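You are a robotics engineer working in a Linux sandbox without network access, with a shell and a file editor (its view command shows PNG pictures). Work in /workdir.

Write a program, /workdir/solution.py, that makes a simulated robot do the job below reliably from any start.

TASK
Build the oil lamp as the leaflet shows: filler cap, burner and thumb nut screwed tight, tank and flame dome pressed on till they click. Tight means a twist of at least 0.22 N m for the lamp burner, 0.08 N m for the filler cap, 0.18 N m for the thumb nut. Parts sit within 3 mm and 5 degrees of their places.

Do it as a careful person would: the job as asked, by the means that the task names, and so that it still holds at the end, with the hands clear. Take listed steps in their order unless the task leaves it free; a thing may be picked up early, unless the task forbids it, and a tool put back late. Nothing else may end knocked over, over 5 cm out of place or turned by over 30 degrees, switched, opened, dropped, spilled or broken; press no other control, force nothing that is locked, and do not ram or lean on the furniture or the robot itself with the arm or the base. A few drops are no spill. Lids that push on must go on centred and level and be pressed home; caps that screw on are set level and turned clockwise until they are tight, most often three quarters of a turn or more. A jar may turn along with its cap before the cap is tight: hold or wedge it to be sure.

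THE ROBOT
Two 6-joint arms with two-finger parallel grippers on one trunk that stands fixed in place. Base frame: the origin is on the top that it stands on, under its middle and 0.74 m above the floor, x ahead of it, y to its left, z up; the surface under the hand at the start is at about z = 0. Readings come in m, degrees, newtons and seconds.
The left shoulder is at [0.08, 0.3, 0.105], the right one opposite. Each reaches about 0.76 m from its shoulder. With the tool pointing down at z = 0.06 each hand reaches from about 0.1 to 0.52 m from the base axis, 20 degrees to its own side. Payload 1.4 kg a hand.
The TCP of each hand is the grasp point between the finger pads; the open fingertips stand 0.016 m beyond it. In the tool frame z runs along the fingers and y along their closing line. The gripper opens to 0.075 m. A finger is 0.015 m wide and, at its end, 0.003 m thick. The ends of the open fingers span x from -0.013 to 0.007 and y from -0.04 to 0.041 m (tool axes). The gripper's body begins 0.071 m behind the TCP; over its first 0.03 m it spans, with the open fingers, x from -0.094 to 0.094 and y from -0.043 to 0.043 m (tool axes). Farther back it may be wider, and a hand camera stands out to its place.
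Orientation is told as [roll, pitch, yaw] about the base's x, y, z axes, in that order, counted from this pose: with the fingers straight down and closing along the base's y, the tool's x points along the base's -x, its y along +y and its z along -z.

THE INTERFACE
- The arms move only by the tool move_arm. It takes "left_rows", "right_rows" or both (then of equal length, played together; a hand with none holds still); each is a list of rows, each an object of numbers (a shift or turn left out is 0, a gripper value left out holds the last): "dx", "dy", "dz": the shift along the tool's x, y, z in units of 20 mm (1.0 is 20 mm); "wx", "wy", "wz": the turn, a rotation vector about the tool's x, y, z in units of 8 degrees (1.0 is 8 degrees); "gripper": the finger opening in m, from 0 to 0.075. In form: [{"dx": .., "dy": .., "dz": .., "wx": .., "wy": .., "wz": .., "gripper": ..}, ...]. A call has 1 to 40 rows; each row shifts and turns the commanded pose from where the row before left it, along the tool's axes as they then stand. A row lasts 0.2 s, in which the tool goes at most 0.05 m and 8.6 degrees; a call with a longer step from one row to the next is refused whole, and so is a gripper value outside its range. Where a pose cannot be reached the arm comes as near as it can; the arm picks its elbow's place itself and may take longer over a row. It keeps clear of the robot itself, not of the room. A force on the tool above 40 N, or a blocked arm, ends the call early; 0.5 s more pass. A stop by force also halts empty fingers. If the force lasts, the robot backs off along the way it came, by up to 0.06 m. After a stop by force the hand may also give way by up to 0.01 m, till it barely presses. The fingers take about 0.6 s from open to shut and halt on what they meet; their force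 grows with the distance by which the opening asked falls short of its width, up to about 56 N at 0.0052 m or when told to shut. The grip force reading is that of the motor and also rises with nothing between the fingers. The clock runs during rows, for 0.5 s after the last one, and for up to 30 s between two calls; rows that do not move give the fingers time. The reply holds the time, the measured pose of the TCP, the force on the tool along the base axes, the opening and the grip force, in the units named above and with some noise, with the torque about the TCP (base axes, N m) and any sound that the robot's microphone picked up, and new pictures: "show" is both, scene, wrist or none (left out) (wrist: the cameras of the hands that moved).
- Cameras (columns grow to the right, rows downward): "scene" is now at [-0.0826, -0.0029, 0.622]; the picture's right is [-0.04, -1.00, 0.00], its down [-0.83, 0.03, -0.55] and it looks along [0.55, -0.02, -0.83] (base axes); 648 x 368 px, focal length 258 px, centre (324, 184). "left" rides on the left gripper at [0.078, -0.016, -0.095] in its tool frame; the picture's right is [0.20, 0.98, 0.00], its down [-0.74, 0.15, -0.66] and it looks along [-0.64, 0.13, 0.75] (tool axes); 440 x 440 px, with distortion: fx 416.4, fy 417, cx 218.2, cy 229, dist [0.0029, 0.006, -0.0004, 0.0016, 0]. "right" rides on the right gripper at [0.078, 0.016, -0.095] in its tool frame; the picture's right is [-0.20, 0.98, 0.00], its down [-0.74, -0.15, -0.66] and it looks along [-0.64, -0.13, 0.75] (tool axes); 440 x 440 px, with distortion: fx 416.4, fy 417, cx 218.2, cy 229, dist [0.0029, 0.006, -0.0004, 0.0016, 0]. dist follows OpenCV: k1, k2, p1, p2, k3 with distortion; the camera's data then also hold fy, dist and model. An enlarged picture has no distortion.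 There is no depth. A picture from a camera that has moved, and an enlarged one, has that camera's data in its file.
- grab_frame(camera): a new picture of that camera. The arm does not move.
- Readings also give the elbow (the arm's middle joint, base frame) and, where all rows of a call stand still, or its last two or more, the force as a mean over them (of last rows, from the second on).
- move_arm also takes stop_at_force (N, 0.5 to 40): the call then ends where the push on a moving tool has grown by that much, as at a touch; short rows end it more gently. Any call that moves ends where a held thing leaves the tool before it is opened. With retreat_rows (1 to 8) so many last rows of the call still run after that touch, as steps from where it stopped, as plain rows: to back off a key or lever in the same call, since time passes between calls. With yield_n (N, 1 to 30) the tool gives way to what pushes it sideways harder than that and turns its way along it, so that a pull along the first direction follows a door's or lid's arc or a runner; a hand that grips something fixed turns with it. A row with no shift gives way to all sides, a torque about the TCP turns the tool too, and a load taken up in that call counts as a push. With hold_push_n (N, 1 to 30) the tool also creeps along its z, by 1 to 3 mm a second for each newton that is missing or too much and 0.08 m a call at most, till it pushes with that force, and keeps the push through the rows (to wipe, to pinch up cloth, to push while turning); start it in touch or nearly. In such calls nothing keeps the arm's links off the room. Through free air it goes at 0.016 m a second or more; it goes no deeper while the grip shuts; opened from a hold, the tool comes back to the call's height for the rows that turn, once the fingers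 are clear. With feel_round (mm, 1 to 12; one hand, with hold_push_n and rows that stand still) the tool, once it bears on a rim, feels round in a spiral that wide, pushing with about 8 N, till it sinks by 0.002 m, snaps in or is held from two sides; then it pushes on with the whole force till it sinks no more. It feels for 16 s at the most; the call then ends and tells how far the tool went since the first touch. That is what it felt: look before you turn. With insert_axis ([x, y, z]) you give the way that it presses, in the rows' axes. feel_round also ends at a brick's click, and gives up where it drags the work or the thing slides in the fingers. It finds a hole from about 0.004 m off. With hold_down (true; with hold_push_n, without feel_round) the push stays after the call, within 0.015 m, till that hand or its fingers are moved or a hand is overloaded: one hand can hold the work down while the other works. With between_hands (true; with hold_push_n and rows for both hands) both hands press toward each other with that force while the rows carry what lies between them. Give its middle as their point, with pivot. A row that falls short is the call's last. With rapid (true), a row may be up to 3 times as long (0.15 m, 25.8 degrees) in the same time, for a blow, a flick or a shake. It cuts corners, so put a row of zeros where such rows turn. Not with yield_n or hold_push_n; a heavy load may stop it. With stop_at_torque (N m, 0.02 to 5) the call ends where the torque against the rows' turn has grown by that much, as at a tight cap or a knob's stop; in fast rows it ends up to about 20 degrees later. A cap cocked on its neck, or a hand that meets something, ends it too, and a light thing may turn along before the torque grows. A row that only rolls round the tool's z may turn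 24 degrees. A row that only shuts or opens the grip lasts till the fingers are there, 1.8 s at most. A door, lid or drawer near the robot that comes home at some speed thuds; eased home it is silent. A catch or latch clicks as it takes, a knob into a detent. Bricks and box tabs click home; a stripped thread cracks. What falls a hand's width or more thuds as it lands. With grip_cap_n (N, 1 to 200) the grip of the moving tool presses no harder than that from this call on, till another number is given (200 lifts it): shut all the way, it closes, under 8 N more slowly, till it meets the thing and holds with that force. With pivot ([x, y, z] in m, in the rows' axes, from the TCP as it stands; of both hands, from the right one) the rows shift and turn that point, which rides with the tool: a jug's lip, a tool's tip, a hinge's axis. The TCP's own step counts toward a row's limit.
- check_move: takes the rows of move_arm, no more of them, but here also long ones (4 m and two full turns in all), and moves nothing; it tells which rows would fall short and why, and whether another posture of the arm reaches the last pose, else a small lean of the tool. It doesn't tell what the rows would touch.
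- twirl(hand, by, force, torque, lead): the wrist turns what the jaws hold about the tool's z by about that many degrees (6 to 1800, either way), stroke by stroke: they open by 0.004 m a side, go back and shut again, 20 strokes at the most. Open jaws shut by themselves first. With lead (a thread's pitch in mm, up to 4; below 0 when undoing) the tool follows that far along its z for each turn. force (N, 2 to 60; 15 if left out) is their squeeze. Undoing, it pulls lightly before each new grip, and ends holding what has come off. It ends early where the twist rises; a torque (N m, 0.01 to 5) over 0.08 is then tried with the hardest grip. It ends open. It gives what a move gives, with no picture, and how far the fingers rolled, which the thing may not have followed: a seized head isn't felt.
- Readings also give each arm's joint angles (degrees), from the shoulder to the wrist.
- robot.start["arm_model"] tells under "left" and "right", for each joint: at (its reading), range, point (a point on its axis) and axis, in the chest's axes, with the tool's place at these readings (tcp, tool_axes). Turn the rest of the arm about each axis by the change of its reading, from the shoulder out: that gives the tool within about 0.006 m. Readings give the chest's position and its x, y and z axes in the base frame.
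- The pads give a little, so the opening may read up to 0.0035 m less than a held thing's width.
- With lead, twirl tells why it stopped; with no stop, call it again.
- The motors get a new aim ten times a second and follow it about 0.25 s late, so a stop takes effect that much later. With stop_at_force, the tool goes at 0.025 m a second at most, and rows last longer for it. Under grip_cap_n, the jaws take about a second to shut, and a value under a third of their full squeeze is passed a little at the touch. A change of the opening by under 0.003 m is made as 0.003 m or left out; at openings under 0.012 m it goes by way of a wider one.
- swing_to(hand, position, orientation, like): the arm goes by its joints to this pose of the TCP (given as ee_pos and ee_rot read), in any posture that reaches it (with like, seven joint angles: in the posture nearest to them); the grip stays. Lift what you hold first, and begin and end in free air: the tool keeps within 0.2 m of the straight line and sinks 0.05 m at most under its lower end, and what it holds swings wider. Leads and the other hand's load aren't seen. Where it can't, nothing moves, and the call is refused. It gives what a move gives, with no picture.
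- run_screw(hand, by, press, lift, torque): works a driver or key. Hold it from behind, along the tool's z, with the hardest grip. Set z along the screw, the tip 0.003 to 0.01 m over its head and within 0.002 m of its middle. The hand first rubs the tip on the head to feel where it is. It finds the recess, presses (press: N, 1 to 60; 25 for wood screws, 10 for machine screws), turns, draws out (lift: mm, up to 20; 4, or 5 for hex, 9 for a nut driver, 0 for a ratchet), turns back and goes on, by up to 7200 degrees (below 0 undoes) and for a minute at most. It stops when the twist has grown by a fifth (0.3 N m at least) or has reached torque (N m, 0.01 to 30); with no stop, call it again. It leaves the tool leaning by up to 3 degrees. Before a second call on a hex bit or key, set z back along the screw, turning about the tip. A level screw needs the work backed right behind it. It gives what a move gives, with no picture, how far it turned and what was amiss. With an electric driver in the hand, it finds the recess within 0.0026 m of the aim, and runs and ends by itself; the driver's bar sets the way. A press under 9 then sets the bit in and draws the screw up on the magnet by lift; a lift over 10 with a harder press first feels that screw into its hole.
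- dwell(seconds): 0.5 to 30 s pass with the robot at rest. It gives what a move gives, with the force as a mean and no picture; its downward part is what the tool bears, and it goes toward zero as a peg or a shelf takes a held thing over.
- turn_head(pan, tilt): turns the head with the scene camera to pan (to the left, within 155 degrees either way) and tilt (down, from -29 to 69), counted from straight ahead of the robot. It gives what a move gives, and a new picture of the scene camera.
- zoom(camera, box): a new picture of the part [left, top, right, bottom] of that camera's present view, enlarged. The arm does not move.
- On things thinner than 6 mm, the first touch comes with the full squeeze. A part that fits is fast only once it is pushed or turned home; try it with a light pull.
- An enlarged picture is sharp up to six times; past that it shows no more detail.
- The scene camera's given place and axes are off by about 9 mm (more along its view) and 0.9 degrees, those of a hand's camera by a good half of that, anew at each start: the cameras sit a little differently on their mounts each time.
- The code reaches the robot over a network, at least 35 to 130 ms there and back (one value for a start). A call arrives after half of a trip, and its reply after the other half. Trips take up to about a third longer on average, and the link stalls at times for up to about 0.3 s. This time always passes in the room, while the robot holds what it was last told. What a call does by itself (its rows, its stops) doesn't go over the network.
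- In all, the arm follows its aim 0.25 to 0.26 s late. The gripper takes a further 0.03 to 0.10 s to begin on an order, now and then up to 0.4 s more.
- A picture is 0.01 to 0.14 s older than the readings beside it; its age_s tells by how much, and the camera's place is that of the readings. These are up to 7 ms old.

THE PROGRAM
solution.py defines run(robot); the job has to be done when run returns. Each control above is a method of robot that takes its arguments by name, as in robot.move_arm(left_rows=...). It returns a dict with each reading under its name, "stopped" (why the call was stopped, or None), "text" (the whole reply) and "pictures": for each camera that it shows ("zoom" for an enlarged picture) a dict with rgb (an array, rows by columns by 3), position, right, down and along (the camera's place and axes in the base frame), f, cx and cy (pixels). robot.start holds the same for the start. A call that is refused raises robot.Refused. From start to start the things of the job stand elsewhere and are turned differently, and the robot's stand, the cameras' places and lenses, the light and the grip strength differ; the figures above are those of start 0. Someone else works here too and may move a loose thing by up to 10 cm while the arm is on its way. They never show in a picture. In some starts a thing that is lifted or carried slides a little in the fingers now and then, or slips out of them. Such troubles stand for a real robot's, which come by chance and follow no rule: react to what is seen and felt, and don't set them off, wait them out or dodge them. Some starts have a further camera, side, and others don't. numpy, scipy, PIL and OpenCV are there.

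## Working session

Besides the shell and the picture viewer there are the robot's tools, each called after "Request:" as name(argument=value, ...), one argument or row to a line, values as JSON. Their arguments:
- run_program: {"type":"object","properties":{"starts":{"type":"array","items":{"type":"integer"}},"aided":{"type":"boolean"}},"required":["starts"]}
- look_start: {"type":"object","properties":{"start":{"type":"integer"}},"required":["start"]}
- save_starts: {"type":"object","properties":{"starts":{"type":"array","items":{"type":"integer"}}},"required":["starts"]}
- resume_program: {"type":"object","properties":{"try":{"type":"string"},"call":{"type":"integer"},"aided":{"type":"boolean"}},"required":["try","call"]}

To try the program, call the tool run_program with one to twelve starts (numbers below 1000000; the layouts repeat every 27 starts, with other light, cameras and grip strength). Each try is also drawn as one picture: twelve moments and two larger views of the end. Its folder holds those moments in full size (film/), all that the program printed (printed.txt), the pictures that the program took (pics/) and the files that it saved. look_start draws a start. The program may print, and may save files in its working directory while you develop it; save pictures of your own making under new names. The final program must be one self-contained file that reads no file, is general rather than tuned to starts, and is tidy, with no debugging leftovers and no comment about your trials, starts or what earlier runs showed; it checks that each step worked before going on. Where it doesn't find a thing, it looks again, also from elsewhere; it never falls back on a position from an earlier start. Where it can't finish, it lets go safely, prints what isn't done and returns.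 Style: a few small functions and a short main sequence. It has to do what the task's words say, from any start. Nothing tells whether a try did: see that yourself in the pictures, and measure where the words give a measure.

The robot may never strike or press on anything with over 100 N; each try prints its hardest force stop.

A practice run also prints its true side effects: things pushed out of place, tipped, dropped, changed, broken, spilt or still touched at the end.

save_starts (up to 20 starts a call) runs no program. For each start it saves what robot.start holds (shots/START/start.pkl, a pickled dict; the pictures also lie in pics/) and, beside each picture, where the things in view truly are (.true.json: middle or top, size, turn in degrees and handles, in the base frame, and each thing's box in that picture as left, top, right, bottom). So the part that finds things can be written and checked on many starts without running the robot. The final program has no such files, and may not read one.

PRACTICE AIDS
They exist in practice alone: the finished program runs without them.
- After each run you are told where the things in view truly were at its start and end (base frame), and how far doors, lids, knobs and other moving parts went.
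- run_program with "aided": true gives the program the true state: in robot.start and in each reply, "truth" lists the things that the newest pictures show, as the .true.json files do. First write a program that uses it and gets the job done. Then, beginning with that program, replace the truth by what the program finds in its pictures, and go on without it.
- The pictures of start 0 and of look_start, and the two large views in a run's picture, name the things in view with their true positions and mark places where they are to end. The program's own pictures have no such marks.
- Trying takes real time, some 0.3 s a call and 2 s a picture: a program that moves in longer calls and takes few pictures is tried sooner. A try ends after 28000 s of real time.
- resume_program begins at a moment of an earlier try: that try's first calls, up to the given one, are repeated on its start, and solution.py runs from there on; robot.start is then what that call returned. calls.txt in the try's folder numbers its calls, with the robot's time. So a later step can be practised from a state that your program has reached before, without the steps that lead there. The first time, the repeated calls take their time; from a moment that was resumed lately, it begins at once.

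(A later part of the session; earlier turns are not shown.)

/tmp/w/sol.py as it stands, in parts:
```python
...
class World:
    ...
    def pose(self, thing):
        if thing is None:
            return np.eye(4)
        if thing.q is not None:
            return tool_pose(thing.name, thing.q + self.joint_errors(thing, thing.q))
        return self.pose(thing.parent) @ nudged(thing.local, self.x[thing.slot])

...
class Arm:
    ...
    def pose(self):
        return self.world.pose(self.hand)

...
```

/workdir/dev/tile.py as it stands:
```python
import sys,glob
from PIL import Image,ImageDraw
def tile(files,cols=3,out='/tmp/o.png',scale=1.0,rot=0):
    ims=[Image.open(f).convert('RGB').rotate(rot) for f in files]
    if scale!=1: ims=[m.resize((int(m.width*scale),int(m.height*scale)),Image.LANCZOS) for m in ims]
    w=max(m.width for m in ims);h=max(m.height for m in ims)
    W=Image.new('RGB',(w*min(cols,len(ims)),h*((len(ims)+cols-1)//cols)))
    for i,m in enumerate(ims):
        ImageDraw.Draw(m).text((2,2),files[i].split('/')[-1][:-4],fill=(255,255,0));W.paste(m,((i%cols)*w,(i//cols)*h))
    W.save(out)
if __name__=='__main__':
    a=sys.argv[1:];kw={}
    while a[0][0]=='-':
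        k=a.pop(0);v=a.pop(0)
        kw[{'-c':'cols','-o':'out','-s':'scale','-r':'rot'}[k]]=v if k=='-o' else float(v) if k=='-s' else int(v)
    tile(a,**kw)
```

```bash
cd /workdir; cat > dev/f.sh <<'EOF'
#!/bin/bash
# usage: f.sh run from to [width] : trace lines, shortened
sed -n "$2,$3p" /workdir/runs/$1/trace.txt | grep -v ' ask ' | sed "s/{'grip_cap_n': /{c/; s/'stop_at_/'/; s/fingers [0-9.\/]*, //; s/  */ /g; s/ M \[[^]]*\]//; s/the commanded pose.*//" | cut -c1-${4:-150}; echo ------
EOF
chmod +x dev/f.sh; grep -n '^!!\|^== built' runs/032_start29/trace.txt | cut -c1-110 | head -14; n=$(grep -n 'built burner' runs/032_start29/trace.txt | cut -d: -f1); dev/f.sh 032_start29 $n $((n+95)) 190
```

```text
91:!! tank: the tank is not where it was
170:!! tank: the dome is not where it was
287:== built tank True t480 real 558 cpu 115
400:== built cap True t650 real 736 cpu 131
466:== built washer True t732 real 836 cpu 154
613:== built burner True t958 real 1057 cpu 172
781:!! wick: the right arm was stopped: stopped in row 6 (right hand): the force on the tool changed by as muc
789:!! wick: no free way for the left arm
797:!! wick: no free way for the left arm
813:!! wick: no way to move the wick
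823:!! wick: no way to move the wick
833:!! wick: no way to move the wick
843:!! wick: no way to move the wick
853:!! wick: no way to move the wick
== built burner True t958 real 1057 cpu 172
#552 t964 R n20 p [ 363.9 -217.8 350.3] F [-0.3 0.2 -0.6] g56.3/0 
#553 t966 R n10 p [ 339.4 -315.4 503.6] F [0.3 1. 0.3] g56.3/0 
#555 t970 L n16 p [222.7 123. 247.6] F [ 0.4 -0.2 0.5] g74.5/0 
#556 t972 L n8 p [146.1 126.1 164.2] F [0.4 0.4 0.2] g74.5/0 
 #557 bearings left camera True stand 0.36/0.1, rack 0.50/0.2, wick 0.70/0.1, dome 0.53/0.1
> mount wick (real 1069s)
#559 t979 L n15 p [336.3 218.8 433.9] F [-0.3 -0.1 -1.3] g74.5/0 
#560 t982 L n9 p [341.1 283.6 535.9] F [-0.3 -0.3 -1.9] g74.5/0 
#561 t983 L n1 {c200} p [341.5 284.3 537.3] F [-0.5 0.2 -2. ] g31.3/0 
> take wick right w9 f2 t35 a0 (real 1081s)
#564 t985 R n1 {c200} p [ 339. -315. 505.] F [ 0. 0.7 -1.3] g31.3/0 
#566 t990 R n19 p [268.6 75.2 220. ] F [-1.1 -1.7 -1.8] g31.3/0 
#567 t992 R n8 p [196.9 111. 164.2] F [-0.7 -2.4 -0.9] g31.3/0 
 #568 look R: wick 0.83/2.4, rack 0.55/0.8, dome 0.70/0.6 
#569 t994 R n5 p [212.3 118.9 143.3] F [-0.2 -0.1 1.2] g31.3/0 
 #570 look R: wick 0.78/1.4, rack 0.57/0.8, dome 0.70/0.5 
#571 t996 R n3 {'force': 20} p [218.2 120.8 131.8] F [-0.3 -0.2 0.8] g31.3/0 
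#572 t997 R n4 {'force': 15} p [226.3 126.4 117.7] F [-0. 0.1 1.2] g31.3/0 
#573 t998 R n3 {'force': 20} p [227.7 127.4 113.8] F [-0.6 -2.8 -0.6] g31.3/0 
#574 t1000 R n3 {'force': 20} p [227.7 128.4 116.4] F [ 0.1 -0.8 -0.1] g31.3/0 
#575 t1001 R n3 {'force': 20} p [227.8 126.8 114. ] F [0.3 2.1 0.7] g31.3/0 
#576 t1002 R n3 {'force': 20} p [227.7 127.1 114.5] F [ 0.1 0.3 -0.9] g31.3/0 
#577 t1003 R n3 {'force': 20} p [228.2 126.7 114.9] F [-0.3 0.3 -0.8] g31.3/0 
#578 t1006 R n1 {c15} p [228.1 126.1 115.2] F [0.2 1.9 0.3] g7.8/18 
#579 t1008 R n7 p [228.2 124.5 158.6] F [-0.5 -2.8 -1.5] g7.8/18 
 #580 look R: wick 0.78/0.5, rack 0.64/1.3, dome 0.69/0.5 
#582 t1012 R n16 p [280.4 -50.8 228.5] F [0.2 0.8 0.9] g7.8/18 
#583 t1014 R n8 p [280.2 -94.2 234.1] F [0.5 1. 0.7] g7.8/18 
 #584 look R: wick 0.64/0.2, stand 0.51/2.7, dome 0.55/2.5 
#585 t1016 L n1 {c200} p [341.4 283.8 536.1] F [0.2 0.1 1.2] g75.1/0 
#587 t1022 L n24 p [303.1 85.1 159. ] F [-0.1 -0. 0.8] g75.1/0 
 #588 look R: wick 0.61/0.1, stand 0.59/0.2 MISS tank burner
 #589 look L: burner 0.67/2.8, wick 0.75/1.5, cap 0.78/1.0 MISS tank
 < measure rel [ -2.8 1.4 118.3] lean 0.6 yaw 115 
#590 t1024 R n4 {'force': 12} p [277.1 -96.9 223.4] F [1.2 0.9 1.3] g7.8/18 
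 #591 look R: wick 0.65/0.1, stand 0.73/1.3 MISS tank burner
 #592 look L: burner 0.66/0.3, wick 0.79/0.9, cap 0.76/0.2 MISS tank
 < measure rel [ 2.4 1.5 106.7] lean 0.2 yaw 115 
#593 t1026 R n3 {'force': 20} p [278.4 -93.6 220.8] F [-0.7 -1.1 -1.3] g7.8/18 
#594 t1027 R n3 {'force': 20} p [277.3 -93.5 223.3] F [ 0.2 0.3 -0.4] g7.8/17 
 #595 look R: wick 0.66/0.2, stand 0.72/1.5 MISS tank burner
 #596 look L: burner 0.64/0.1, wick 0.83/0.5, cap 0.77/0.1 MISS tank
 < measure rel [ -1.5 0.1 106.9] lean 0.3 yaw 115 
 #597 look R: wick 0.66/0.2, stand 0.72/0.2 MISS tank burner
 #598 look L: burner 0.65/0.1, wick 0.80/0.0, cap 0.76/0.0 MISS tank
 < measure rel [ -1.2 0.1 106.9] lean 0.4 yaw 115 
#600 t1035 L n18 p [159.7 38. 151. ] F [ 0.4 -0.5 1.1] g75.1/0 
#601 t1037 L n8 p [135.7 25.1 164.3] F [ 0.7 -0.3 0.9] g75.1/0 
 #602 look R: wick 0.75/0.1, stand 0.76/0.2 MISS tank burner
 #603 look L: burner 0.65/2.9, wick 0.81/1.2, stand 0.76/0.1, washer 0.68/0.3, nut 0.61/0.5, chimney 0.66/0.4 MISS tank
 < measure rel [ -1.8 0.5 107.6] lean 0.4 yaw 115 
#604 t1040 R n4 {'force': 12} p [274.9 -95.8 214. ] F [1.2 1.3 1. ] g7.8/17 
 #605 look R: wick 0.74/0.2, stand 0.87/0.4 MISS tank burner
 #606 look L: burner 0.64/0.1, wick 0.81/0.5, stand 0.76/0.0, washer 0.56/0.1, nut 0.59/0.0, chimney 0.50/0.1 MISS tank
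 < measure rel [ 0.7 -0.2 98.1] lean 0.1 yaw 115 
#607 t1047 R n28 {'force': 8} p [276.1 -94.3 118.8] F [-1.4 -0.8 0.3] g7.8/19 stopped in row 27: 
#608 t1048 R n1 p [276.1 -94.3 118.9] F [-1.1 -1. 0. ] g7.8/18 
 < push 100.1 8 rel [-2.3 0.9 2.8] lean 0.5 yaw 115 
 #609 look R: tank 0.95/0.8, burner 0.66/0.4, wick 0.61/1.0, stand 0.89/0.3, washer 0.79/0.1 
 #610 look L: burner 0.61/1.0, stand 0.85/0.1, washer 0.56/0.2, nut 0.58/0.4, chimney 0.61/0.0 MISS tank wick
 < measure rel [-1.8 0.7 3.2] lean 0.5 yaw 115 
#611 t1050 R n4 {'force': 10.5} p [275.7 -94. 118.5] F [-2.4 -0.6 10.5] g7.8/18 stopped in row 4: 
#612 t1051 R n1 p [275.8 -94. 118.6] F [-1.5 -1.8 3.2] g7.8/18 
 < push 5.2 10.5 rel [-2.4 0.4 3. ] lean 0.8 yaw 116 
 #613 look R: tank 0.88/0.5, burner 0.65/0.2, wick 0.61/0.1, stand 0.91/0.3, washer 0.80/0.1 
 #614 look L: burner 0.61/0.7, stand 0.84/0.3, washer 0.56/0.2, nut 0.59/0.3, chimney 0.59/0.1 MISS tank wick
 < measure rel [-2.1 0.7 3.2] lean 0.7 yaw 115 
#615 t1070 R n2 {'hold_push_n': 10, 'feel_round': 3, 'insert_axis': [0.593, -0.002, 0.805]} p [276. -93.8 117.2] F [-2. -1.9 9. ] g7.8/18 the right tool went since the first touch: [0.0003, 
#616 t1071 R n1 p [276.4 -94.3 118. ] F [0.6 1.4 3. ] g7.8/17 
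 #617 look R: tank 0.85/0.7, burner 0.69/0.1, wick 0.52/0.1, stand 0.85/0.1, washer 0.84/0.1 
 #618 look L: burner 0.62/0.8, stand 0.81/0.3, washer 0.59/0.2, nut 0.57/0.6, chimney 0.59/0.1 MISS tank wick
 < measure rel [-4.3 3.3 3.4] lean 2.3 yaw 115 
#619 t1074 R n4 {'force': 10.5} p [276.9 -94.2 118. ] F [-3.9 -1.2 12.6] g7.8/18 stopped in row 4: 
#620 t1074 R n1 p [276.9 -94.2 118.1] F [-2.5 -2. 3.7] g7.8/18 
 < push 5.4 10.5 rel [-5.4 3.6 3.6] lean 2.6 yaw 115 
 #621 look R: tank 0.90/0.7, burner 0.67/0.1, wick 0.55/0.4, stand 0.92/0.1, washer 0.84/0.1 
 #622 look L: burner 0.63/0.5, stand 0.84/0.2, washer 0.55/0.2, nut 0.57/0.3, chimney 0.58/0.1 MISS tank wick
 < measure rel [-4.6 2.8 3.3] lean 2.1 yaw 115 
#624 t1082 L n24 p [331.9 46.7 189.3] F [-1.9 0.7 -1.4] g75.1/0 
#625 t1084 L n8 p [322.6 25.5 149. ] F [-0.9 -0.2 0.1] g75.1/0 
#626 t1085 R n4 {'force': 8} p [276.8 -94.1 117.9] F [-1.9 -3. 1.9] g7.8/18 stopped in row 3: 
#627 t1086 R n1 p [276.8 -94.1 118. ] F [-2. -2. 1.5] g7.8/18 
 < push 5.2 8 rel [-5.1 2.9 3.3] lean 2.4 yaw 115 
 #628 look R: tank 0.86/0.3, burner 0.62/0.1, wick 0.56/0.7, stand 0.91/0.1, washer 0.83/0.0 
 #629 look L: tank 0.72/1.3, burner 0.60/0.3, wick 0.70/0.9 
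 < measure rel [-3.7 0.6 3.3] lean 1.4 yaw 116 
#630 t1088 R n4 {'force': 10.5} p [276.7 -94. 117.8] F [-3.5 -2.7 12.1] g7.8/18 stopped in row 4: 
#631 t1089 R n1 p [276.7 -94. 117.8] F [-2.1 -1.9 3.3] g7.8/18 
 < push 5.3 10.5 rel [-4.1 0.5 3.2] lean 1.6 yaw 116 
 #632 look R: tank 0.87/0.2, burner 0.63/0.1, wick 0.58/0.8, stand 0.91/0.2, washer 0.84/0.0 
 #633 look L: tank 0.68/0.3, burner 0.62/0.1, wick 0.75/0.5, washer 0.70/0.5 
 < measure rel [-2.8 -0.4 3.3] lean 1.2 yaw 116 
#634 t1107 R n2 {'hold_push_n': 10, 'feel_round': 3, 'insert_axis': [0.627, -0.004, 0.779]} p [276.8 -94.2 116.9] F [-3.9 -3. 9.4] g7.8/17 the right tool went since the first touch: [0.0002,
------
```

```bash
cd /workdir; dev/f.sh 032_start29 755 826 210 | grep -v ' look '; ls runs/032_start29/*.pkl
```

```text
#671 t1176 R n4 {'force': 8} p [274.7 -92.7 117.4] F [-2.6 -2.4 0.9] g8.1/19 stopped in row 3: 
#672 t1176 R n1 p [274.7 -92.7 117.5] F [-1.4 -2.3 1.3] g8.1/19 
 < push 6.4 8 rel [-0.3 5.2 4.5] lean 3.5 yaw 115 
 < measure rel [-0.5 4. 4.1] lean 2.9 yaw 116 
#675 t1179 R n4 {'force': 10.5} p [275. -92.9 117.2] F [-4.4 -3. 11.5] g8.1/19 stopped in row 4: 
#676 t1180 R n1 p [275. -92.9 117.2] F [-1.8 -2.7 2.3] g8.1/19 
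 < push 6.1 10.5 rel [-1.1 4.8 3.9] lean 3.2 yaw 115 
 < measure rel [-0.6 3.6 4.1] lean 2.7 yaw 116 
#679 t1198 R n2 {'hold_push_n': 10, 'feel_round': 3, 'insert_axis': [0.708, 0.055, 0.704]} p [273.8 -94.5 112.3] F [-0.6 -2.2 8.7] g8.1/19 the right tool went since the first touch: [-0.0019, -0.001, -0.0008]
#680 t1199 R n1 p [273. -93.5 114.7] F [-2.4 -2. 8.2] g8.1/18 
 < measure rel [-5.1 4.4 4.1] lean 3.9 yaw 114 
#683 t1202 R n4 {'force': 10.5} p [273.2 -93.6 113.2] F [-2.6 -2. 12.5] g8.1/19 
#684 t1202 R n1 p [272.9 -93.4 115.1] F [ 0.4 -2.5 5.5] g8.1/19 
 < push 6.1 10.5 rel [-4.5 4.5 4.3] lean 3.8 yaw 114 
 < measure rel [-3. 2.8 4. ] lean 2.4 yaw 114 
#688 t1211 L n25 p [186. 23.2 219.9] F [ 0.7 -0.1 0.8] g75.1/0 
#689 t1213 L n8 p [134.6 25.1 166.1] F [ 0.6 -0.2 0.9] g75.1/0 
#690 t1215 R n12 {'force': 12} p [265.2 -98. 144.7] F [1.5 0.5 1.5] g8.1/19 stopped in row 6: 
!! wick: the right arm was stopped: stopped in row 6 (right hand): the force on the tool changed by as much as was asked; 
> recover (real 1433s)
#691 t1216 L n1 p [134.6 25.1 165.9] F [-0.5 -0.7 1. ] g75.1/0 
#692 t1217 L n1 {c200} p [134.5 25.1 165.9] F [ 0.4 -0.1 0.6] g75.1/0 
#693 t1220 L n6 {'force': 15} p [119.1 57.6 184.6] F [ 0.8 0.3 -1. ] g75.1/0 
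#694 t1221 R n1 p [265.2 -98. 144.2] F [0.1 1.1 1. ] g8.1/18 
#695 t1224 R n8 {'force': 15} p [265.5 -96.3 203.9] F [-0.4 -1.1 -1.2] g8.1/19 
 survey stand [301,-99,106]; rack [213,152,49]; leaflet [651,53,131]; wick [268,-76,158]; collar [374,-382,10]; dome [379,174,20]; nut [560,-219,6]; chimney [599,-290,80]; reflector [35,163,29] L100
!! wick: no free way for the left arm
> recover (real 1448s)
#696 t1227 L n1 p [118.9 58.3 184. ] F [ 0.1 -0.6 -1.8] g75.1/0 
#697 t1228 L n1 {c200} p [118.9 58.3 183.6] F [ 0.5 0.1 -1. ] g75.1/0 
#698 t1230 L n7 {'force': 15} p [103.9 90.3 202.2] F [ 0.8 -0.3 -1.2] g75.1/0 
#699 t1231 R n1 p [265.1 -96.5 203.5] F [ 1. 1.2 -0.1] g8.1/19 
#700 t1235 R n8 {'force': 15} p [264.5 -95.9 263.6] F [-0.5 -1.1 -1.7] g8.1/19 
 survey stand [301,-99,106]; rack [213,152,49]; leaflet [651,53,131]; wick [267,-75,218]; collar [374,-382,10]; dome [379,174,20]; nut [560,-219,6]; chimney [599,-290,80]; reflector [35,163,29] L100
!! wick: no free way for the left arm
> recover (real 1459s)
#701 t1237 L n1 p [105.6 91.6 202. ] F [-1.1 0.2 -0.8] g75.1/0 
#702 t1238 L n1 {c200} p [105.6 91.6 201.8] F [-0.7 -0.1 0.2] g75.1/0 
#703 t1240 L n7 {'force': 15} p [ 89.1 121.5 221.3] F [ 1. -0.4 -1. ] g75.1/0 
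#704 t1241 R n1 p [263.7 -96.4 263. ] F [0.3 0.6 1.5] g8.1/18 
#705 t1245 R n8 {'force': 15} p [262.9 -94.3 322.7] F [-0.4 -1.1 -2. ] g8.1/19 
#707 t1250 L n22 p [325.7 234.1 495.1] F [-0.3 -0.3 -1. ] g75.1/0 
#708 t1252 L n8 p [339.9 286.6 532.6] F [-0.3 -0.7 -1.7] g75.1/0 
#710 t1256 R n19 p [ 345.4 -277.2 469.2] F [ 0.1 0. -0.2] g8.1/19 
#711 t1259 R n8 p [ 339.2 -311.5 502.9] F [-0.1 0.6 0. ] g8.1/19 
#712 t1260 turn_head R n0 {'pan': 0, 'tilt': 55} p [ 339.2 -311.6 503. ] F [-0.6 0.9 -0.7] g8.1/19 
 #721 bearings scene True stand 0.34/0.0, rack 0.66/0.1, collar 0.62/0.1, dome 0.60/0.1, nut 0.66/0.1, chimney 0.70/0.0, reflector 0.55/0.7
 survey stand [301,-99,106]; rack [213,152,49]; leaflet [651,53,131]; wick [382,-298,483] L43; collar [374,-382,10]; dome [379,174,20]; nut [560,-219,6]; chimney [599,-290,80]; reflector [35,163,28] L100
> unload right (real 1496s)
!! wick: no way to move the wick
> recover (real 1496s)
#723 t1268 L n1 p [340.3 286. 533.2] F [-0.1 0.7 -1.3] g75.1/0 
#724 t1269 L n1 {c200} p [340.4 285.9 533.4] F [-0. 0.2 -1.5] g75.1/0 
#725 t1270 R n1 p [ 338.5 -311.8 504.4] F [-0.3 1.5 -1.7] g8.1/18 
#726 t1271 turn_head R n0 {'pan': 0, 'tilt': 55} p [ 338.9 -312.2 504.2] F [ 0.3 0.7 -0.6] g8.1/19 
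 #735 bearings scene True stand 0.34/0.0, rack 0.65/0.1, collar 0.62/0.0, dome 0.60/0.1, nut 0.66/0.0, chimney 0.70/0.0, reflector 0.58/0.6
 survey stand [301,-99,106]; rack [213,152,49]; leaflet [651,53,131]; wick [384,-300,493] L46; collar [374,-382,10]; dome [379,174,20]; nut [560,-219,6]; chimney [599,-290,80]; reflector [35,163,28] L100
> unload right (real 1525s)
!! wick: no way to move the wick
> recover (real 1525s)
#737 t1280 L n1 p [340.3 285.7 534.2] F [-0.9 1. -0.7] g75.1/0 
#738 t1281 L n1 {c200} p [340.3 285.7 534.2] F [ 0. -0.1 0.1] g75.1/0 
------
runs/032_start29/cp_ready.pkl
runs/032_start29/raw089.pkl
runs/032_start29/raw168.pkl
runs/032_start29/raw610.pkl
runs/032_start29/raw614.pkl
runs/032_start29/raw618.pkl
runs/032_start29/raw622.pkl
runs/032_start29/raw655.pkl
runs/032_start29/raw659.pkl
runs/032_start29/raw663.pkl
runs/032_start29/raw667.pkl
runs/032_start29/review110.pkl
runs/032_start29/review141.pkl
runs/032_start29/review191.pkl
runs/032_start29/review220.pkl
runs/032_start29/trouble090.pkl
runs/032_start29/trouble169.pkl
runs/032_start29/trouble690.pkl
runs/032_start29/trouble695.pkl
runs/032_start29/trouble700.pkl
runs/032_start29/trouble722.pkl
runs/032_start29/trouble736.pkl
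runs/032_start29/trouble750.pkl
runs/032_start29/trouble764.pkl
runs/032_start29/trouble778.pkl
runs/032_start29/trouble792.pkl
runs/032_start29/trouble806.pkl
runs/032_start29/trouble820.pkl
runs/032_start29/trouble834.pkl
runs/032_start29/trouble848.pkl
runs/032_start29/trouble862.pkl
runs/032_start29/trouble876.pkl
runs/032_start29/trouble890.pkl
runs/032_start29/trouble904.pkl
runs/032_start29/trouble918.pkl
runs/032_start29/trouble932.pkl
```

```bash
cd /workdir/runs/032_start29; ls v72*; python3 - <<'EOF'
from PIL import Image
im=Image.open('v721_survey.jpg');print(im.size);im.crop((600,300,1400,900)).save('/tmp/w/b.png')
EOF
python3 ../../dev/tile.py -c 3 -s 0.6 -o /tmp/w/a.png v605.jpg v606.jpg v609.jpg v610.jpg v628.jpg v629.jpg
```

```text
v721_survey.jpg
v722.jpg
(1814, 1030)
```

View /tmp/w/b.png

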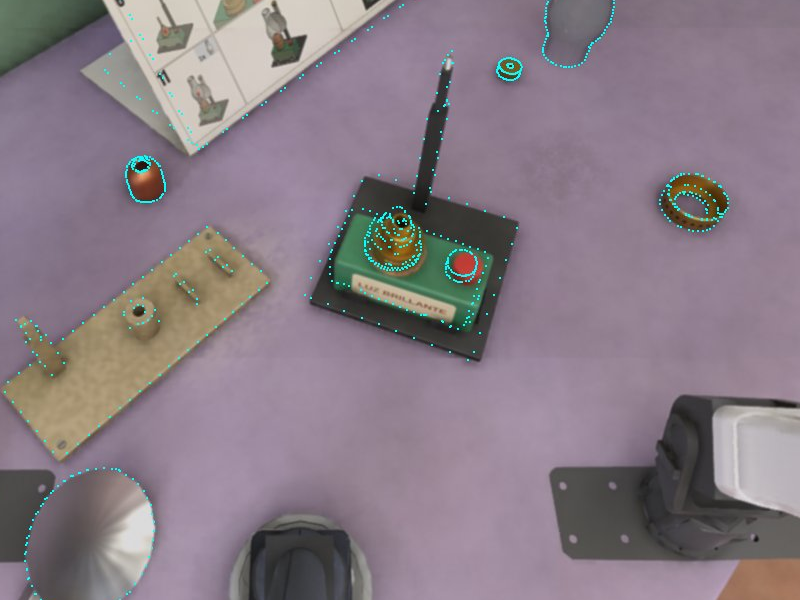

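View /tmp/w/a.png

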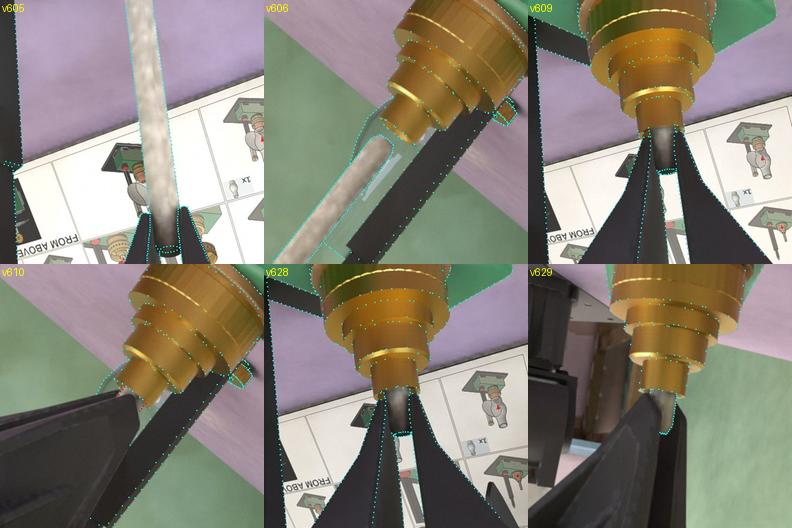

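```bash
cd /workdir; n=$(grep -n 'checkpoint ready' runs/032_start30/trace.txt | cut -d: -f1); m=$(grep -n 'built tank' runs/032_start30/trace.txt | cut -d: -f1); dev/f.sh 032_start30 $((n-1)) $m 200 | grep '^>\|^!!\|stopped\|force.: 25\|^stand\|MISS\|find' | grep -v 'let_go\|recover' | head -70
```

```text
stand [364,257,106]; tank [151,461,33]; rack [411,506,49]; leaflet [607,77,131]; cap [391,2,7]; washer [411,449,13] L11; burner [343,103,22]; wick [411,500,60]; collar [273,-30,10]; dome [310,-109,20]
> set_aside collar (real 212s)
> take collar right w58 f22 t15 a0 (real 214s)
> lay_down right (real 232s)
#82 t173 R n7 {'force': 8} p [ 367.2 -228.4 18.7] F [-0.1 -1. 10.2] g56.5/46 stopped in row 7: 
> slide_on (real 261s)
> take stand left w66 f3 t0 a0 (real 262s)
#106 t217 L n40 {'force': 25} p [308.6 222.9 30. ] F [-4.2 -4.4 -2.7] g17.6/2 | stopped in row 19: the force on the tool passed its limit at 40 N (the readings are from after the stop)
!! tank: the stand did not slide all the way
 find stand True 6.0s
> slide_on (real 328s)
> take stand left w66 f3 t0 a0 (real 335s)
#144 t274 L n40 {'force': 25} p [315.7 212.8 30.1] F [-3.7 -1.4 -1.6] g37.4/2 | stopped in row 8: the force on the tool passed its limit at 40 N (the readings are from after the stop)
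!! tank: the stand did not slide all the way
 find stand True 8.4s
> slide_on (real 388s)
> take stand left w66 f3 t0 a0 (real 395s)
#185 t338 L n40 {'force': 25} p [269.3 146.3 28.4] F [2.2 2.4 0.4] g4.8/51 | stopped in row 17: the held thing left the tool
 #189 look L: cap 0.71/1.1, burner 0.57/0.8, chimney 0.31/0.3 MISS stand
 find stand False 3.1s
!! tank: the stand is not where it was
 find stand True 5.3s
 find stand True 2.7s
> slide_on (real 462s)
> take stand left w66 f3 t0 a0 (real 469s)
#231 t413 L n40 {'force': 25} p [182.2 102.4 33. ] F [-9.7 8.6 2.5] g68.3/51 
#232 t415 L n8 {'force': 25} p [194.8 71.9 30.6] F [ 2. -0.6 2.2] g7.3/50 | stopped in row 7: the held thing left the tool
 #236 look L: fingers 0.42/0.0 MISS stand
 find stand True 4.2s
!! tank: the stand is not where it was
 find stand False 3.0s
> slide_on (real 551s)
> take stand left w66 f3 t0 a0 (real 556s)
#290 t496 L n25 {'force': 25} p [184.2 80.5 32.6] F [ 2.3 -2.8 -0.6] g37.6/1 | stopped in row 24: the force on the tool passed its limit at 40 N (the readings are from after the stop)
!! tank: the stand did not slide all the way
 find stand False 2.6s
> slide_on (real 625s)
> take stand left w66 f2 t-5 a0 (real 630s)
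#344 t572 L n25 {'force': 25} p [192.2 78.7 30.9] F [ 2.8 -1.7 -3. ] g4.2/50 | stopped in row 18: the force on the tool passed its limit at 40 N (the readings are from after the stop)
 #348 look L: fingers 0.65/0.1 MISS stand
 find stand False 4.7s
!! tank: the stand is not where it was
 find stand True 4.8s
 find stand False 3.2s
> slide_on (real 721s)
> take stand right w66 f1 t5 a0 (real 726s)
#401 t655 R n25 {'force': 25} p [155.3 -21.2 32.6] F [-13.3 6.4 5.5] g67.6/51 
 find tank True 2.6s
> mount tank (real 762s)
> take tank left w58 f0 t0 a0 (real 763s)
#443 t729 L n7 {'force': 8} p [175.4 35. 47.2] F [-0.1 -1.3 9.4] g57.8/51 | stopped in row 7: 
```

```bash
cd /workdir; grep -h -A1 "'stop_at_force': 25" runs/03[12]_start*/trace.txt | grep 'force.: 25' | sed "s/{'stop_at_force': 25}//; s/  */ /g; s/ M \[[^]]*\]//; s/the commanded pose.*//" | cut -c1-170
```

```text
#192 t362 R n40 p [176.7 -49.4 34.4] F [ 1.4 -10.2 0. ] g67.3/55 
#193 t368 R n23 p [205.6 24.1 35.3] F [-1.7 -3.7 3. ] g67.3/55 
#76 t159 L n40 p [251.3 9.5 27.5] F [ 4. -9.4 6.3] g67.6/51 
#77 t161 L n8 p [255.5 17.8 27.5] F [-0.6 -7.5 3. ] g67.6/51 
#166 t304 R n25 p [229.2 -7. 30.9] F [ 8.8 1.9 -4.5] g67.3/56 
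#103 t203 R n28 p [190.5 -41.4 28.8] F [5.3 1.5 0.5] g67.6/51 
#180 t395 L n25 p [374.9 -68.9 32.8] F [-1.5 -3.2 -1.1] g67.3/54 
#73 t158 R n29 p [ 247.7 -110.3 27.8] F [ 8.4 -4.4 1.2] g67.3/56 
#101 t208 L n40 p [268.6 -93.5 35.6] F [ 6. -4.7 1.6] g67.3/55 
#102 t211 L n8 p [250.2 -86. 35.4] F [ 4.7 -4. 3.1] g67.3/56 
#123 t279 L n40 p [236.9 78.4 28.6] F [2.2 6.5 0. ] g67.5/54 
#124 t281 L n8 p [239.7 69.6 29.2] F [ 4. 6.5 -0.4] g67.5/54 
#210 t381 R n40 p [291.5 -68.2 28.4] F [-0.7 -1.6 0.6] g67.6/57 
#106 t217 L n40 p [308.6 222.9 30. ] F [-4.2 -4.4 -2.7] g17.6/2 | stopped in row 19: the force on the tool passed its limit at 40 N (the readings are from after the stop)
#144 t274 L n40 p [315.7 212.8 30.1] F [-3.7 -1.4 -1.6] g37.4/2 | stopped in row 8: the force on the tool passed its limit at 40 N (the readings are from after the stop)
#185 t338 L n40 p [269.3 146.3 28.4] F [2.2 2.4 0.4] g4.8/51 | stopped in row 17: the held thing left the tool
#231 t413 L n40 p [182.2 102.4 33. ] F [-9.7 8.6 2.5] g68.3/51 
#232 t415 L n8 p [194.8 71.9 30.6] F [ 2. -0.6 2.2] g7.3/50 | stopped in row 7: the held thing left the tool
#290 t496 L n25 p [184.2 80.5 32.6] F [ 2.3 -2.8 -0.6] g37.6/1 | stopped in row 24: the force on the tool passed its limit at 40 N (the readings are from after the stop)
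#344 t572 L n25 p [192.2 78.7 30.9] F [ 2.8 -1.7 -3. ] g4.2/50 | stopped in row 18: the force on the tool passed its limit at 40 N (the readings are from after the stop)
#401 t655 R n25 p [155.3 -21.2 32.6] F [-13.3 6.4 5.5] g67.6/51 
#76 t156 L n40 p [283.4 90.3 27.3] F [2.2 0.3 3.4] g67.9/60 
#77 t157 L n4 p [270.8 90.9 27.1] F [3. 0.5 1.3] g67.6/60 
#95 t180 L n7 p [253.1 91.3 27.5] F [4.5 1.7 2.5] g67.6/60 
#135 t239 L n25 p [239.1 72.9 33.7] F [-8.2 9.1 0.7] g67.5/55 
#111 t214 L n25 p [269.8 88.3 32.4] F [ 4.2 -0.9 0.9] g67.6/55 stopped in row 23: 
#150 t273 L n25 p [188.1 -9. 31.9] F [ 3.7 7.6 -0.9] g67.3/55 
#71 t151 L n40 p [223.9 82.4 32. ] F [-4. -2.2 -4.8] g67.3/53 
#72 t153 L n8 p [218.7 77.1 30.9] F [-2.6 -2.5 -6. ] g67.3/53 
#139 t267 R n25 p [219.1 -39.4 30.7] F [ 3.6 -8.4 -0.4] g67.7/52 
```

```bash
cd /workdir/runs/032_start30; n=$(grep -n '> take stand' trace.txt | head -1 | cut -d: -f1); ../../dev/f.sh 032_start30 $n $((n+32)) 200; ls v09* v1[0-2]*; 
```

```text
> take stand left w66 f3 t0 a0 (real 262s)
#93 t193 L n1 {c200} p [275.8 286.7 181.6] F [0.9 0.1 0.7] g74.8/0 
#95 t198 L n22 p [420. 220. 148.3] F [-1.6 0.6 -1.5] g74.8/0 
#96 t201 L n8 p [399.4 228.4 87.2] F [0.5 0. 0.4] g74.8/0 
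 #97 look L: stand 0.61/1.6, burner 0.63/1.2, chimney 0.33/0.5 
#98 t203 L n5 p [401.4 233.5 57.2] F [-0.3 -0. 0.5] g74.8/0 
 #99 look L: stand 0.67/0.8 
#100 t204 L n3 {'force': 20} p [401.6 232.4 48.3] F [-0.5 -0.2 0.9] g74.8/0 
#101 t206 L n4 {'force': 15} p [400.5 230.7 30. ] F [-0.5 -0.2 0.8] g74.8/0 
#102 t207 L n3 {'force': 20} p [399.9 232.8 26.3] F [-1.4 0.1 0.7] g74.8/0 
#103 t208 L n3 {'force': 20} p [400. 232.9 26.6] F [ 1.5 -0.7 -0.3] g74.8/0 
#104 t210 L n3 {'force': 20} p [400.2 232.8 27.4] F [ 1.9 -0.9 -0.2] g74.8/0 
#105 t211 L n1 {c200} p [400. 232.8 27.4] F [ 3.7 -1.3 0.5] g67.2/52 
#106 t217 L n40 {'force': 25} p [308.6 222.9 30. ] F [-4.2 -4.4 -2.7] g17.6/2 | stopped in row 19: the force on the tool passed its limit at 40 N (the readings are from after the stop)
#107 t218 L n1 p [307.2 219. 29.9] F [-6.3 -4.8 -0.1] g4.0/51 
> let_go left (real 283s)
#108 t219 L n1 {c200} p [319.2 231.7 30.8] F [-1.7 -1. -0.8] g75.0/0 
#109 t221 L n6 p [326.8 235. 65.9] F [-0. 0.4 -1. ] g75.0/0 
 #110 look L: stand 0.53/32.1 
!! tank: the stand did not slide all the way
> recover (real 286s)
#111 t222 L n1 p [326.8 235. 66. ] F [ 0.3 0. -1.3] g75.0/0 
#112 t223 L n1 {c200} p [326.9 234.9 66. ] F [ 0.4 -0.1 -1.4] g75.0/0 
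#113 t225 L n7 {'force': 15} p [320.1 230.8 105.2] F [ 0.4 -0. -1. ] g75.0/0 
#114 t226 R n1 p [ 339.8 -301.3 513. ] F [0.7 0.3 1.2] g75.0/0 
#115 t227 R n1 {c200} p [ 339.6 -301.3 512.6] F [ 0.3 -0.2 1.8] g75.0/0 
#117 t232 L n20 p [342.6 294.6 509.4] F [-0.3 -1. -1.2] g75.0/0 
#118 t233 turn_head R n0 {'pan': 0, 'tilt': 55} p [ 339.5 -301.2 512.5] F [1.3 0.7 1. ] g75.0/0 
 #127 bearings scene True stand 0.58/0.1, tank 0.76/0.1, rack 0.54/0.2, cap 0.64/0.1, washer 0.78/0.0, burner 0.50/0.1, wick 0.69/0.1, collar 0.56/0.1, dome 0.62/0.1, nut 0.64/0.1, chimney 0.52/0.1, r
 survey stand [290,235,106]; tank [151,460,33]; rack [411,505,50]; leaflet [607,77,131]; cap [392,2,7]; washer [411,448,14] L12; burner [344,103,21]; wick [411,499,60]; collar [374,-227,10]; dome [311
#129 t245 L n23 p [246.6 291. 196.7] F [ 0.8 -0.2 1.2] g75.0/0 
 #130 bearings left camera True stand 0.64/0.0, cap 0.54/0.1, burner 0.51/0.0, collar 0.54/0.1, dome 0.63/0.1, nut 0.61/0.1, chimney 0.64/0.0
 find stand True 6.0s
------
v092.jpg
v097.jpg
v099.jpg
v1002.jpg
v1004.jpg
v1010.jpg
v1014.jpg
v1022.jpg
v1028.jpg
v1028_review.jpg
v1032.jpg
v1034.jpg
v1041.jpg
v1045.jpg
v1049.jpg
v1050.jpg
v1052.jpg
v1053.jpg
v1054.jpg
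v1055.jpg
v1058.jpg
v1059.jpg
v1061.jpg
v1062.jpg
v1066.jpg
v1067.jpg
v1072.jpg
v1073.jpg
v1079.jpg
v1083.jpg
v1085.jpg
v1092.jpg
v1096.jpg
v110.jpg
v1100.jpg
v1101.jpg
v1103.jpg
v1104.jpg
v1105.jpg
v1106.jpg
v1108.jpg
v1109.jpg
v1112.jpg
v1113.jpg
v1116.jpg
v1117.jpg
v1124.jpg
v1132.jpg
v1138.jpg
v1144.jpg
v1152.jpg
v1160.jpg
v1167.jpg
v1173.jpg
v1181.jpg
v1189.jpg
v1196.jpg
v1202.jpg
v1208.jpg
v1214.jpg
v1221.jpg
v1227.jpg
v1233.jpg
v1239.jpg
v1245.jpg
v1251.jpg
v1266.jpg
v1270.jpg
v1274.jpg
v1276.jpg
v127_survey.jpg
v1286.jpg
v1290.jpg
v1294.jpg
v1295.jpg
v1297.jpg
v1298.jpg
```

```bash
cd /workdir/runs/032_start30; python3 ../../dev/tile.py -c 4 -s 0.6 -o /tmp/w/a.png v099.jpg v110.jpg v148.jpg v189.jpg v236.jpg v294.jpg v348.jpg v130.jpg; python3 - <<'EOF'
from PIL import Image
import glob
fs=sorted(glob.glob('v*_survey.jpg'),key=lambda f:int(f[1:].split('_')[0]))[:7];print(fs)
W=Image.new('RGB',(1600,800))
for i,f in enumerate(fs):
    im=Image.open(f).crop((400,350,1100,1030)).resize((400,389));W.paste(im,(i%4*400,i//4*400))
W.save('/tmp/w/b.png')
EOF
```

```text
['v024_survey.jpg', 'v127_survey.jpg', 'v165_survey.jpg', 'v208_survey.jpg', 'v255_survey.jpg', 'v272_survey.jpg', 'v312_survey.jpg']
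```

View /tmp/w/b.png

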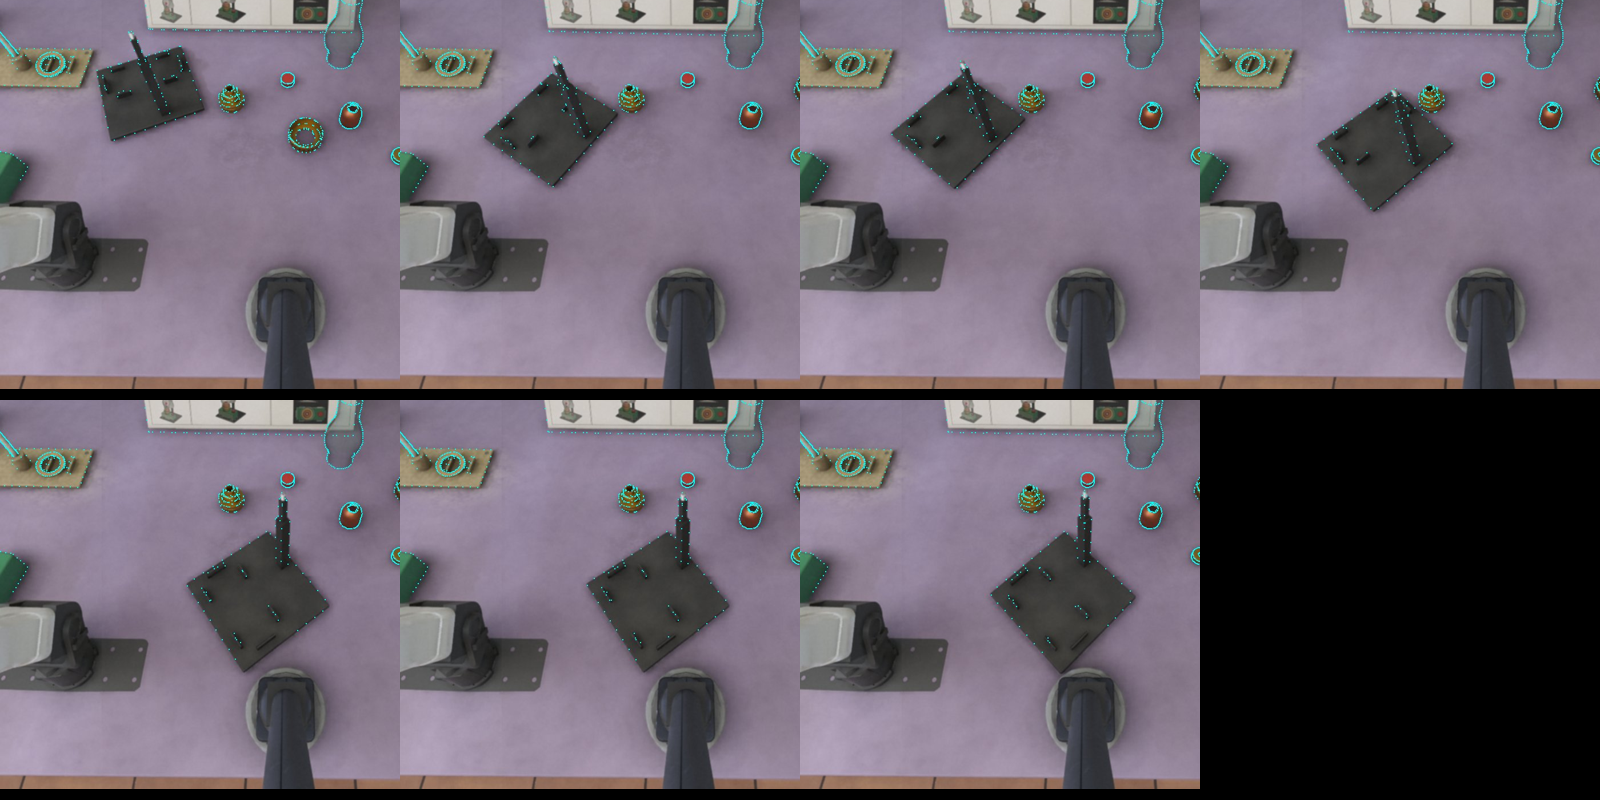

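View /tmp/w/a.png

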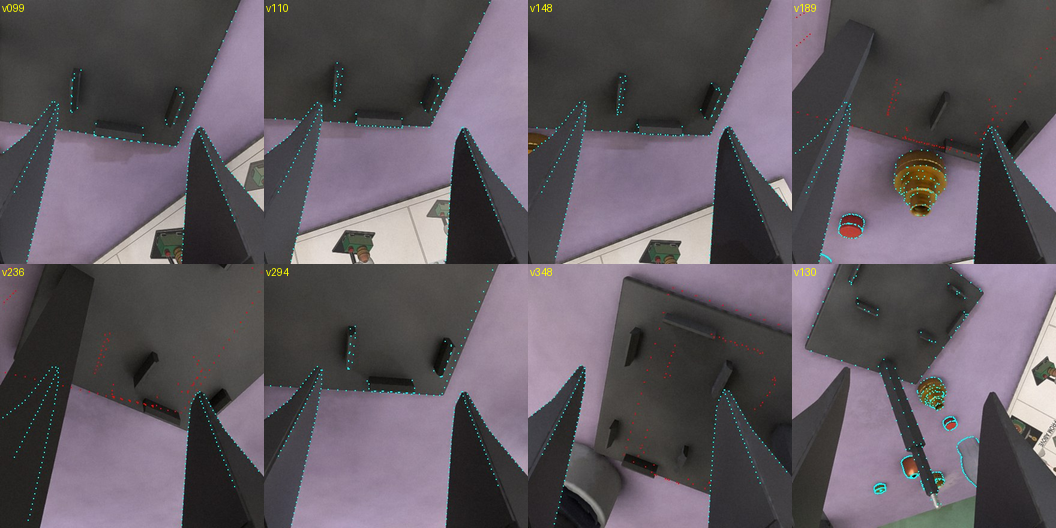

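```bash
cd /workdir; g(){ n=$(grep -n "$2" runs/$1/trace.txt | head -1 | cut -d: -f1); dev/f.sh $1 $((n-$3)) $((n+$4)) ${5:-230}; }; g 032_start27 'nut: the right arm' 6 0 260; g 032_start34 'nut: the right arm' 6 0 260;  g 032_start30 'washer: the left' 10 0;  g 032_start30 'reflector: a pose' 12 0; for s in 27; do awk '/> mount (nut)/{printf "\n%s: ", $3} /< stroke/{gsub(/[(),]/,""); printf "%s%s@%s ", ($5=="True"?"STOP":""), $6, $8} /< regrip/{printf "[%s] ", $6}' runs/032_start$s/trace.txt | sed 's/.*nut://' | tail -3 | cut -c1-1000; done; grep -h '{.grip_cap_n.: 30}' runs/032_start27/trace.txt | tail -3
```

```text
#725 t1224 R n3 {'force': 20} p [ 89.5 -173.7 33.7] F [ 0.3 1.8 -0.7] g47.8/0 
#726 t1226 R n4 {'force': 15} p [ 85.7 -183.2 18.7] F [-0. -0.1 0.7] g47.8/0 
#727 t1227 R n3 {'force': 20} p [ 86.2 -184. 18.2] F [1.2 3.2 6.7] g47.5/0 
#728 t1228 R n3 {'force': 20} p [ 85.7 -184.8 18.1] F [2. 4.3 6.6] g47.5/0 
#729 t1230 R n1 {c30} p [ 84.3 -185.8 18.2] F [0.2 2. 4.3] g24.8/27 
#730 t1231 R n5 p [ 84.8 -185.1 23.1] F [-0.4 -0.4 -1.6] g24.5/28 right hand out of reach, approached as far as the arm can: row 2 (row 2: the arm would meet the robot's body; short by 0.005 m and 0.0 degrees)
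!! nut: the right arm was stopped: out of reach
------
#846 t1365 R n4 {'force': 15} p [ 111.3 -221.4 18.9] F [ 0.2 -0.8 0.5] g47.8/0 
#847 t1366 R n3 {'force': 20} p [ 110.4 -221.6 15.8] F [-1.2 -1.1 0.2] g47.8/0 
#848 t1368 R n3 {'force': 20} p [ 111.4 -220.8 17.1] F [ 1. 0.2 -0.5] g47.8/0 
#849 t1369 R n3 {'force': 20} p [ 110.9 -221. 16.7] F [1.1 0.1 0.2] g47.8/0 
#850 t1370 R n1 {c30} p [ 110.9 -220.8 16.9] F [0.4 0. 0.1] g25.0/26 
#851 t1371 R n5 p [ 112.3 -219.7 20. ] F [-0.3 -1.4 -0.1] g25.0/26 right hand out of reach, approached as far as the arm can: row 1 (row 1: the arm would meet the robot's body; short by 0.004 m and 0.0 degrees)
!! nut: the right arm was stopped: out of reach
------
#571 t956 L n6 p [392.5 429.9 52.8] F [-0.1 -0.3 0.7] g69.7/0 
 #572 look L: washer 0.73/0.2, wick 0.67/0.2, reflector 0.45/0.7 
#573 t958 L n3 {'force': 20} p [395.3 433.4 43.8] F [ 0.1 -0.1 1.1] g69.7/0 
#574 t959 L n4 {'force': 15} p [401. 439.5 27.6] F [-1.1 -1. 0.4] g69.7/0 
#575 t960 L n3 {'force': 20} p [401. 439.6 27.2] F [-2.9 -2.9 4.1] g69.7/0 
#576 t962 L n3 {'force': 20} p [401.4 439.4 27.3] F [-3.6 -2.5 4. ] g69.7/0 
#577 t963 L n3 {'force': 20} p [401.4 439.7 27.2] F [-4.1 -2.8 4.2] g69.7/0 
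#578 t964 L n3 {'force': 20} p [401.4 440. 27.1] F [-4.7 -3.6 5.6] g69.7/0 
#579 t965 L n3 {'force': 20} p [402.4 439.9 27.2] F [-4.9 -3.1 5.5] g69.7/1 
#580 t971 L n1 {c25} p [406.1 446.5 30.3] F [-3.6 -0. 3.8] g0.0/39 
!! washer: the left hand has no proper grip
------
 #934 review gone [] reflector [508,643,18] L52
> mount reflector (real 1788s)
> make_room reflector (real 1789s)
> set_aside reflector (real 1790s)
> take reflector left w16 f0 t85 a10 (real 1791s)
#935 t1575 L n1 {c200} p [503.8 482.1 87.7] F [0.7 0. 0.3] g37.8/0 
#937 t1579 L n17 p [501.2 600.7 130.6] F [-2.8 -2.4 -1.1] g37.8/0 
#938 t1582 L n8 p [511.8 625.5 94.6] F [-0.5 -0.3 0.3] g37.8/0 
 #939 look L: reflector 0.70/2.8 
#940 t1584 L n6 p [529.1 629.9 68.7] F [-2.9 -2.7 1.1] g37.8/0 
 #941 look L: reflector 0.64/6.8 
#942 t1586 L n3 {'force': 20} p [545.2 631.8 51.3] F [-3.6 -2.6 -0.6] g37.8/0 
!! reflector: a pose is out of reach
------
 
 [5.74] 5@5.71 [4.96] 5@4.94 [4.69] 5@4.66 [4.51] 5@4.49 [4.62] 5@4.60 [4.57] 5@4.54 [4.61] 5@4.59 [4.75] 6@4.72 [4.76] 5@4.74 [4.65] 5@4.63 [4.62] 5@4.60 [4.61] 5@4.59 [4.69] 6@4.67 [4.78] 5@4.76 [4.55] 5@4.52 [4.59] 6@4.56 [4.57] 5@4.55 [4.56] 6@4.53 [4.69] 5@4.67 [4.67] 5@4.64 [4.77] 5@4.75 [4.66] 5@4.64 [4.64] 5@4.62 [4.71] 5@4.69 [4.63] 6@4.61 [4.62] 6@4.60 [4.61] 5@4.59 [4.63] 5@4.61 [4.64] 5@4.61 [4.66] 5@4.64 [4.56] 6@4.54 [4.57] 5@4.54 [4.61] 5@4.59 [4.68] 5@4.66 [4.60] 5@4.58 [4.62] 5@4.60 [4.48] 5@4.45 [4.59] 5@4.56 [4.54] 5@4.52 [4.57] 5@4.54 [4.57] 5@4.55 [4.55] 5@4.53 [4.55] 5@4.52 [4.43] 5@4.41 [4.46] 5@4.44 [4.48] 5@4.46 [4.49] 5@4.47 [4.49] 5@4.47 [4.30] 5@4.28 [4.38] 5@4.36 [4.28] 5@4.26 [4.41] 5@4.39 [4.40] 5@4.38 [4.50] 5@4.48 
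 71@7.36 [7.00] 119@6.50 [6.62] 113@6.15 [6.24] 119@5.75 [5.94] 119@5.44 [5.60] 119@5.10 [5.31] 119@4.81 [4.96] 119@4.46 [4.77] 119@4.28 [4.43] 119@3.93 [4.07] 119@3.58 [3.74] 119@3.24 [3.39] 119@2.89 [3.08] 119@2.58 [2.81] 119@2.32 [2.47] 119@1.97 [2.13] STOP84@1.78 STOP2@1.78 
#1257 t1928  R n1 {'grip_cap_n': 30} p [362.1 -75.2 222.3] F [-0.3 -0.   0.6] M [-0.01, -0.01, -0.01] g24.5/26 
#1264 t1943  R n1 {'grip_cap_n': 30} p [361.9 -76.  221.3] F [-1.  -0.1  0.6] M [-0.08, -0.01, -0.06] g24.5/27 
#1293 t1984  R n1 {'grip_cap_n': 30} p [ 372.4 -398.7  144.1] F [-0.  -0.5  0. ] M [-0.02, -0.01, 0.02] g40.3/27 
```

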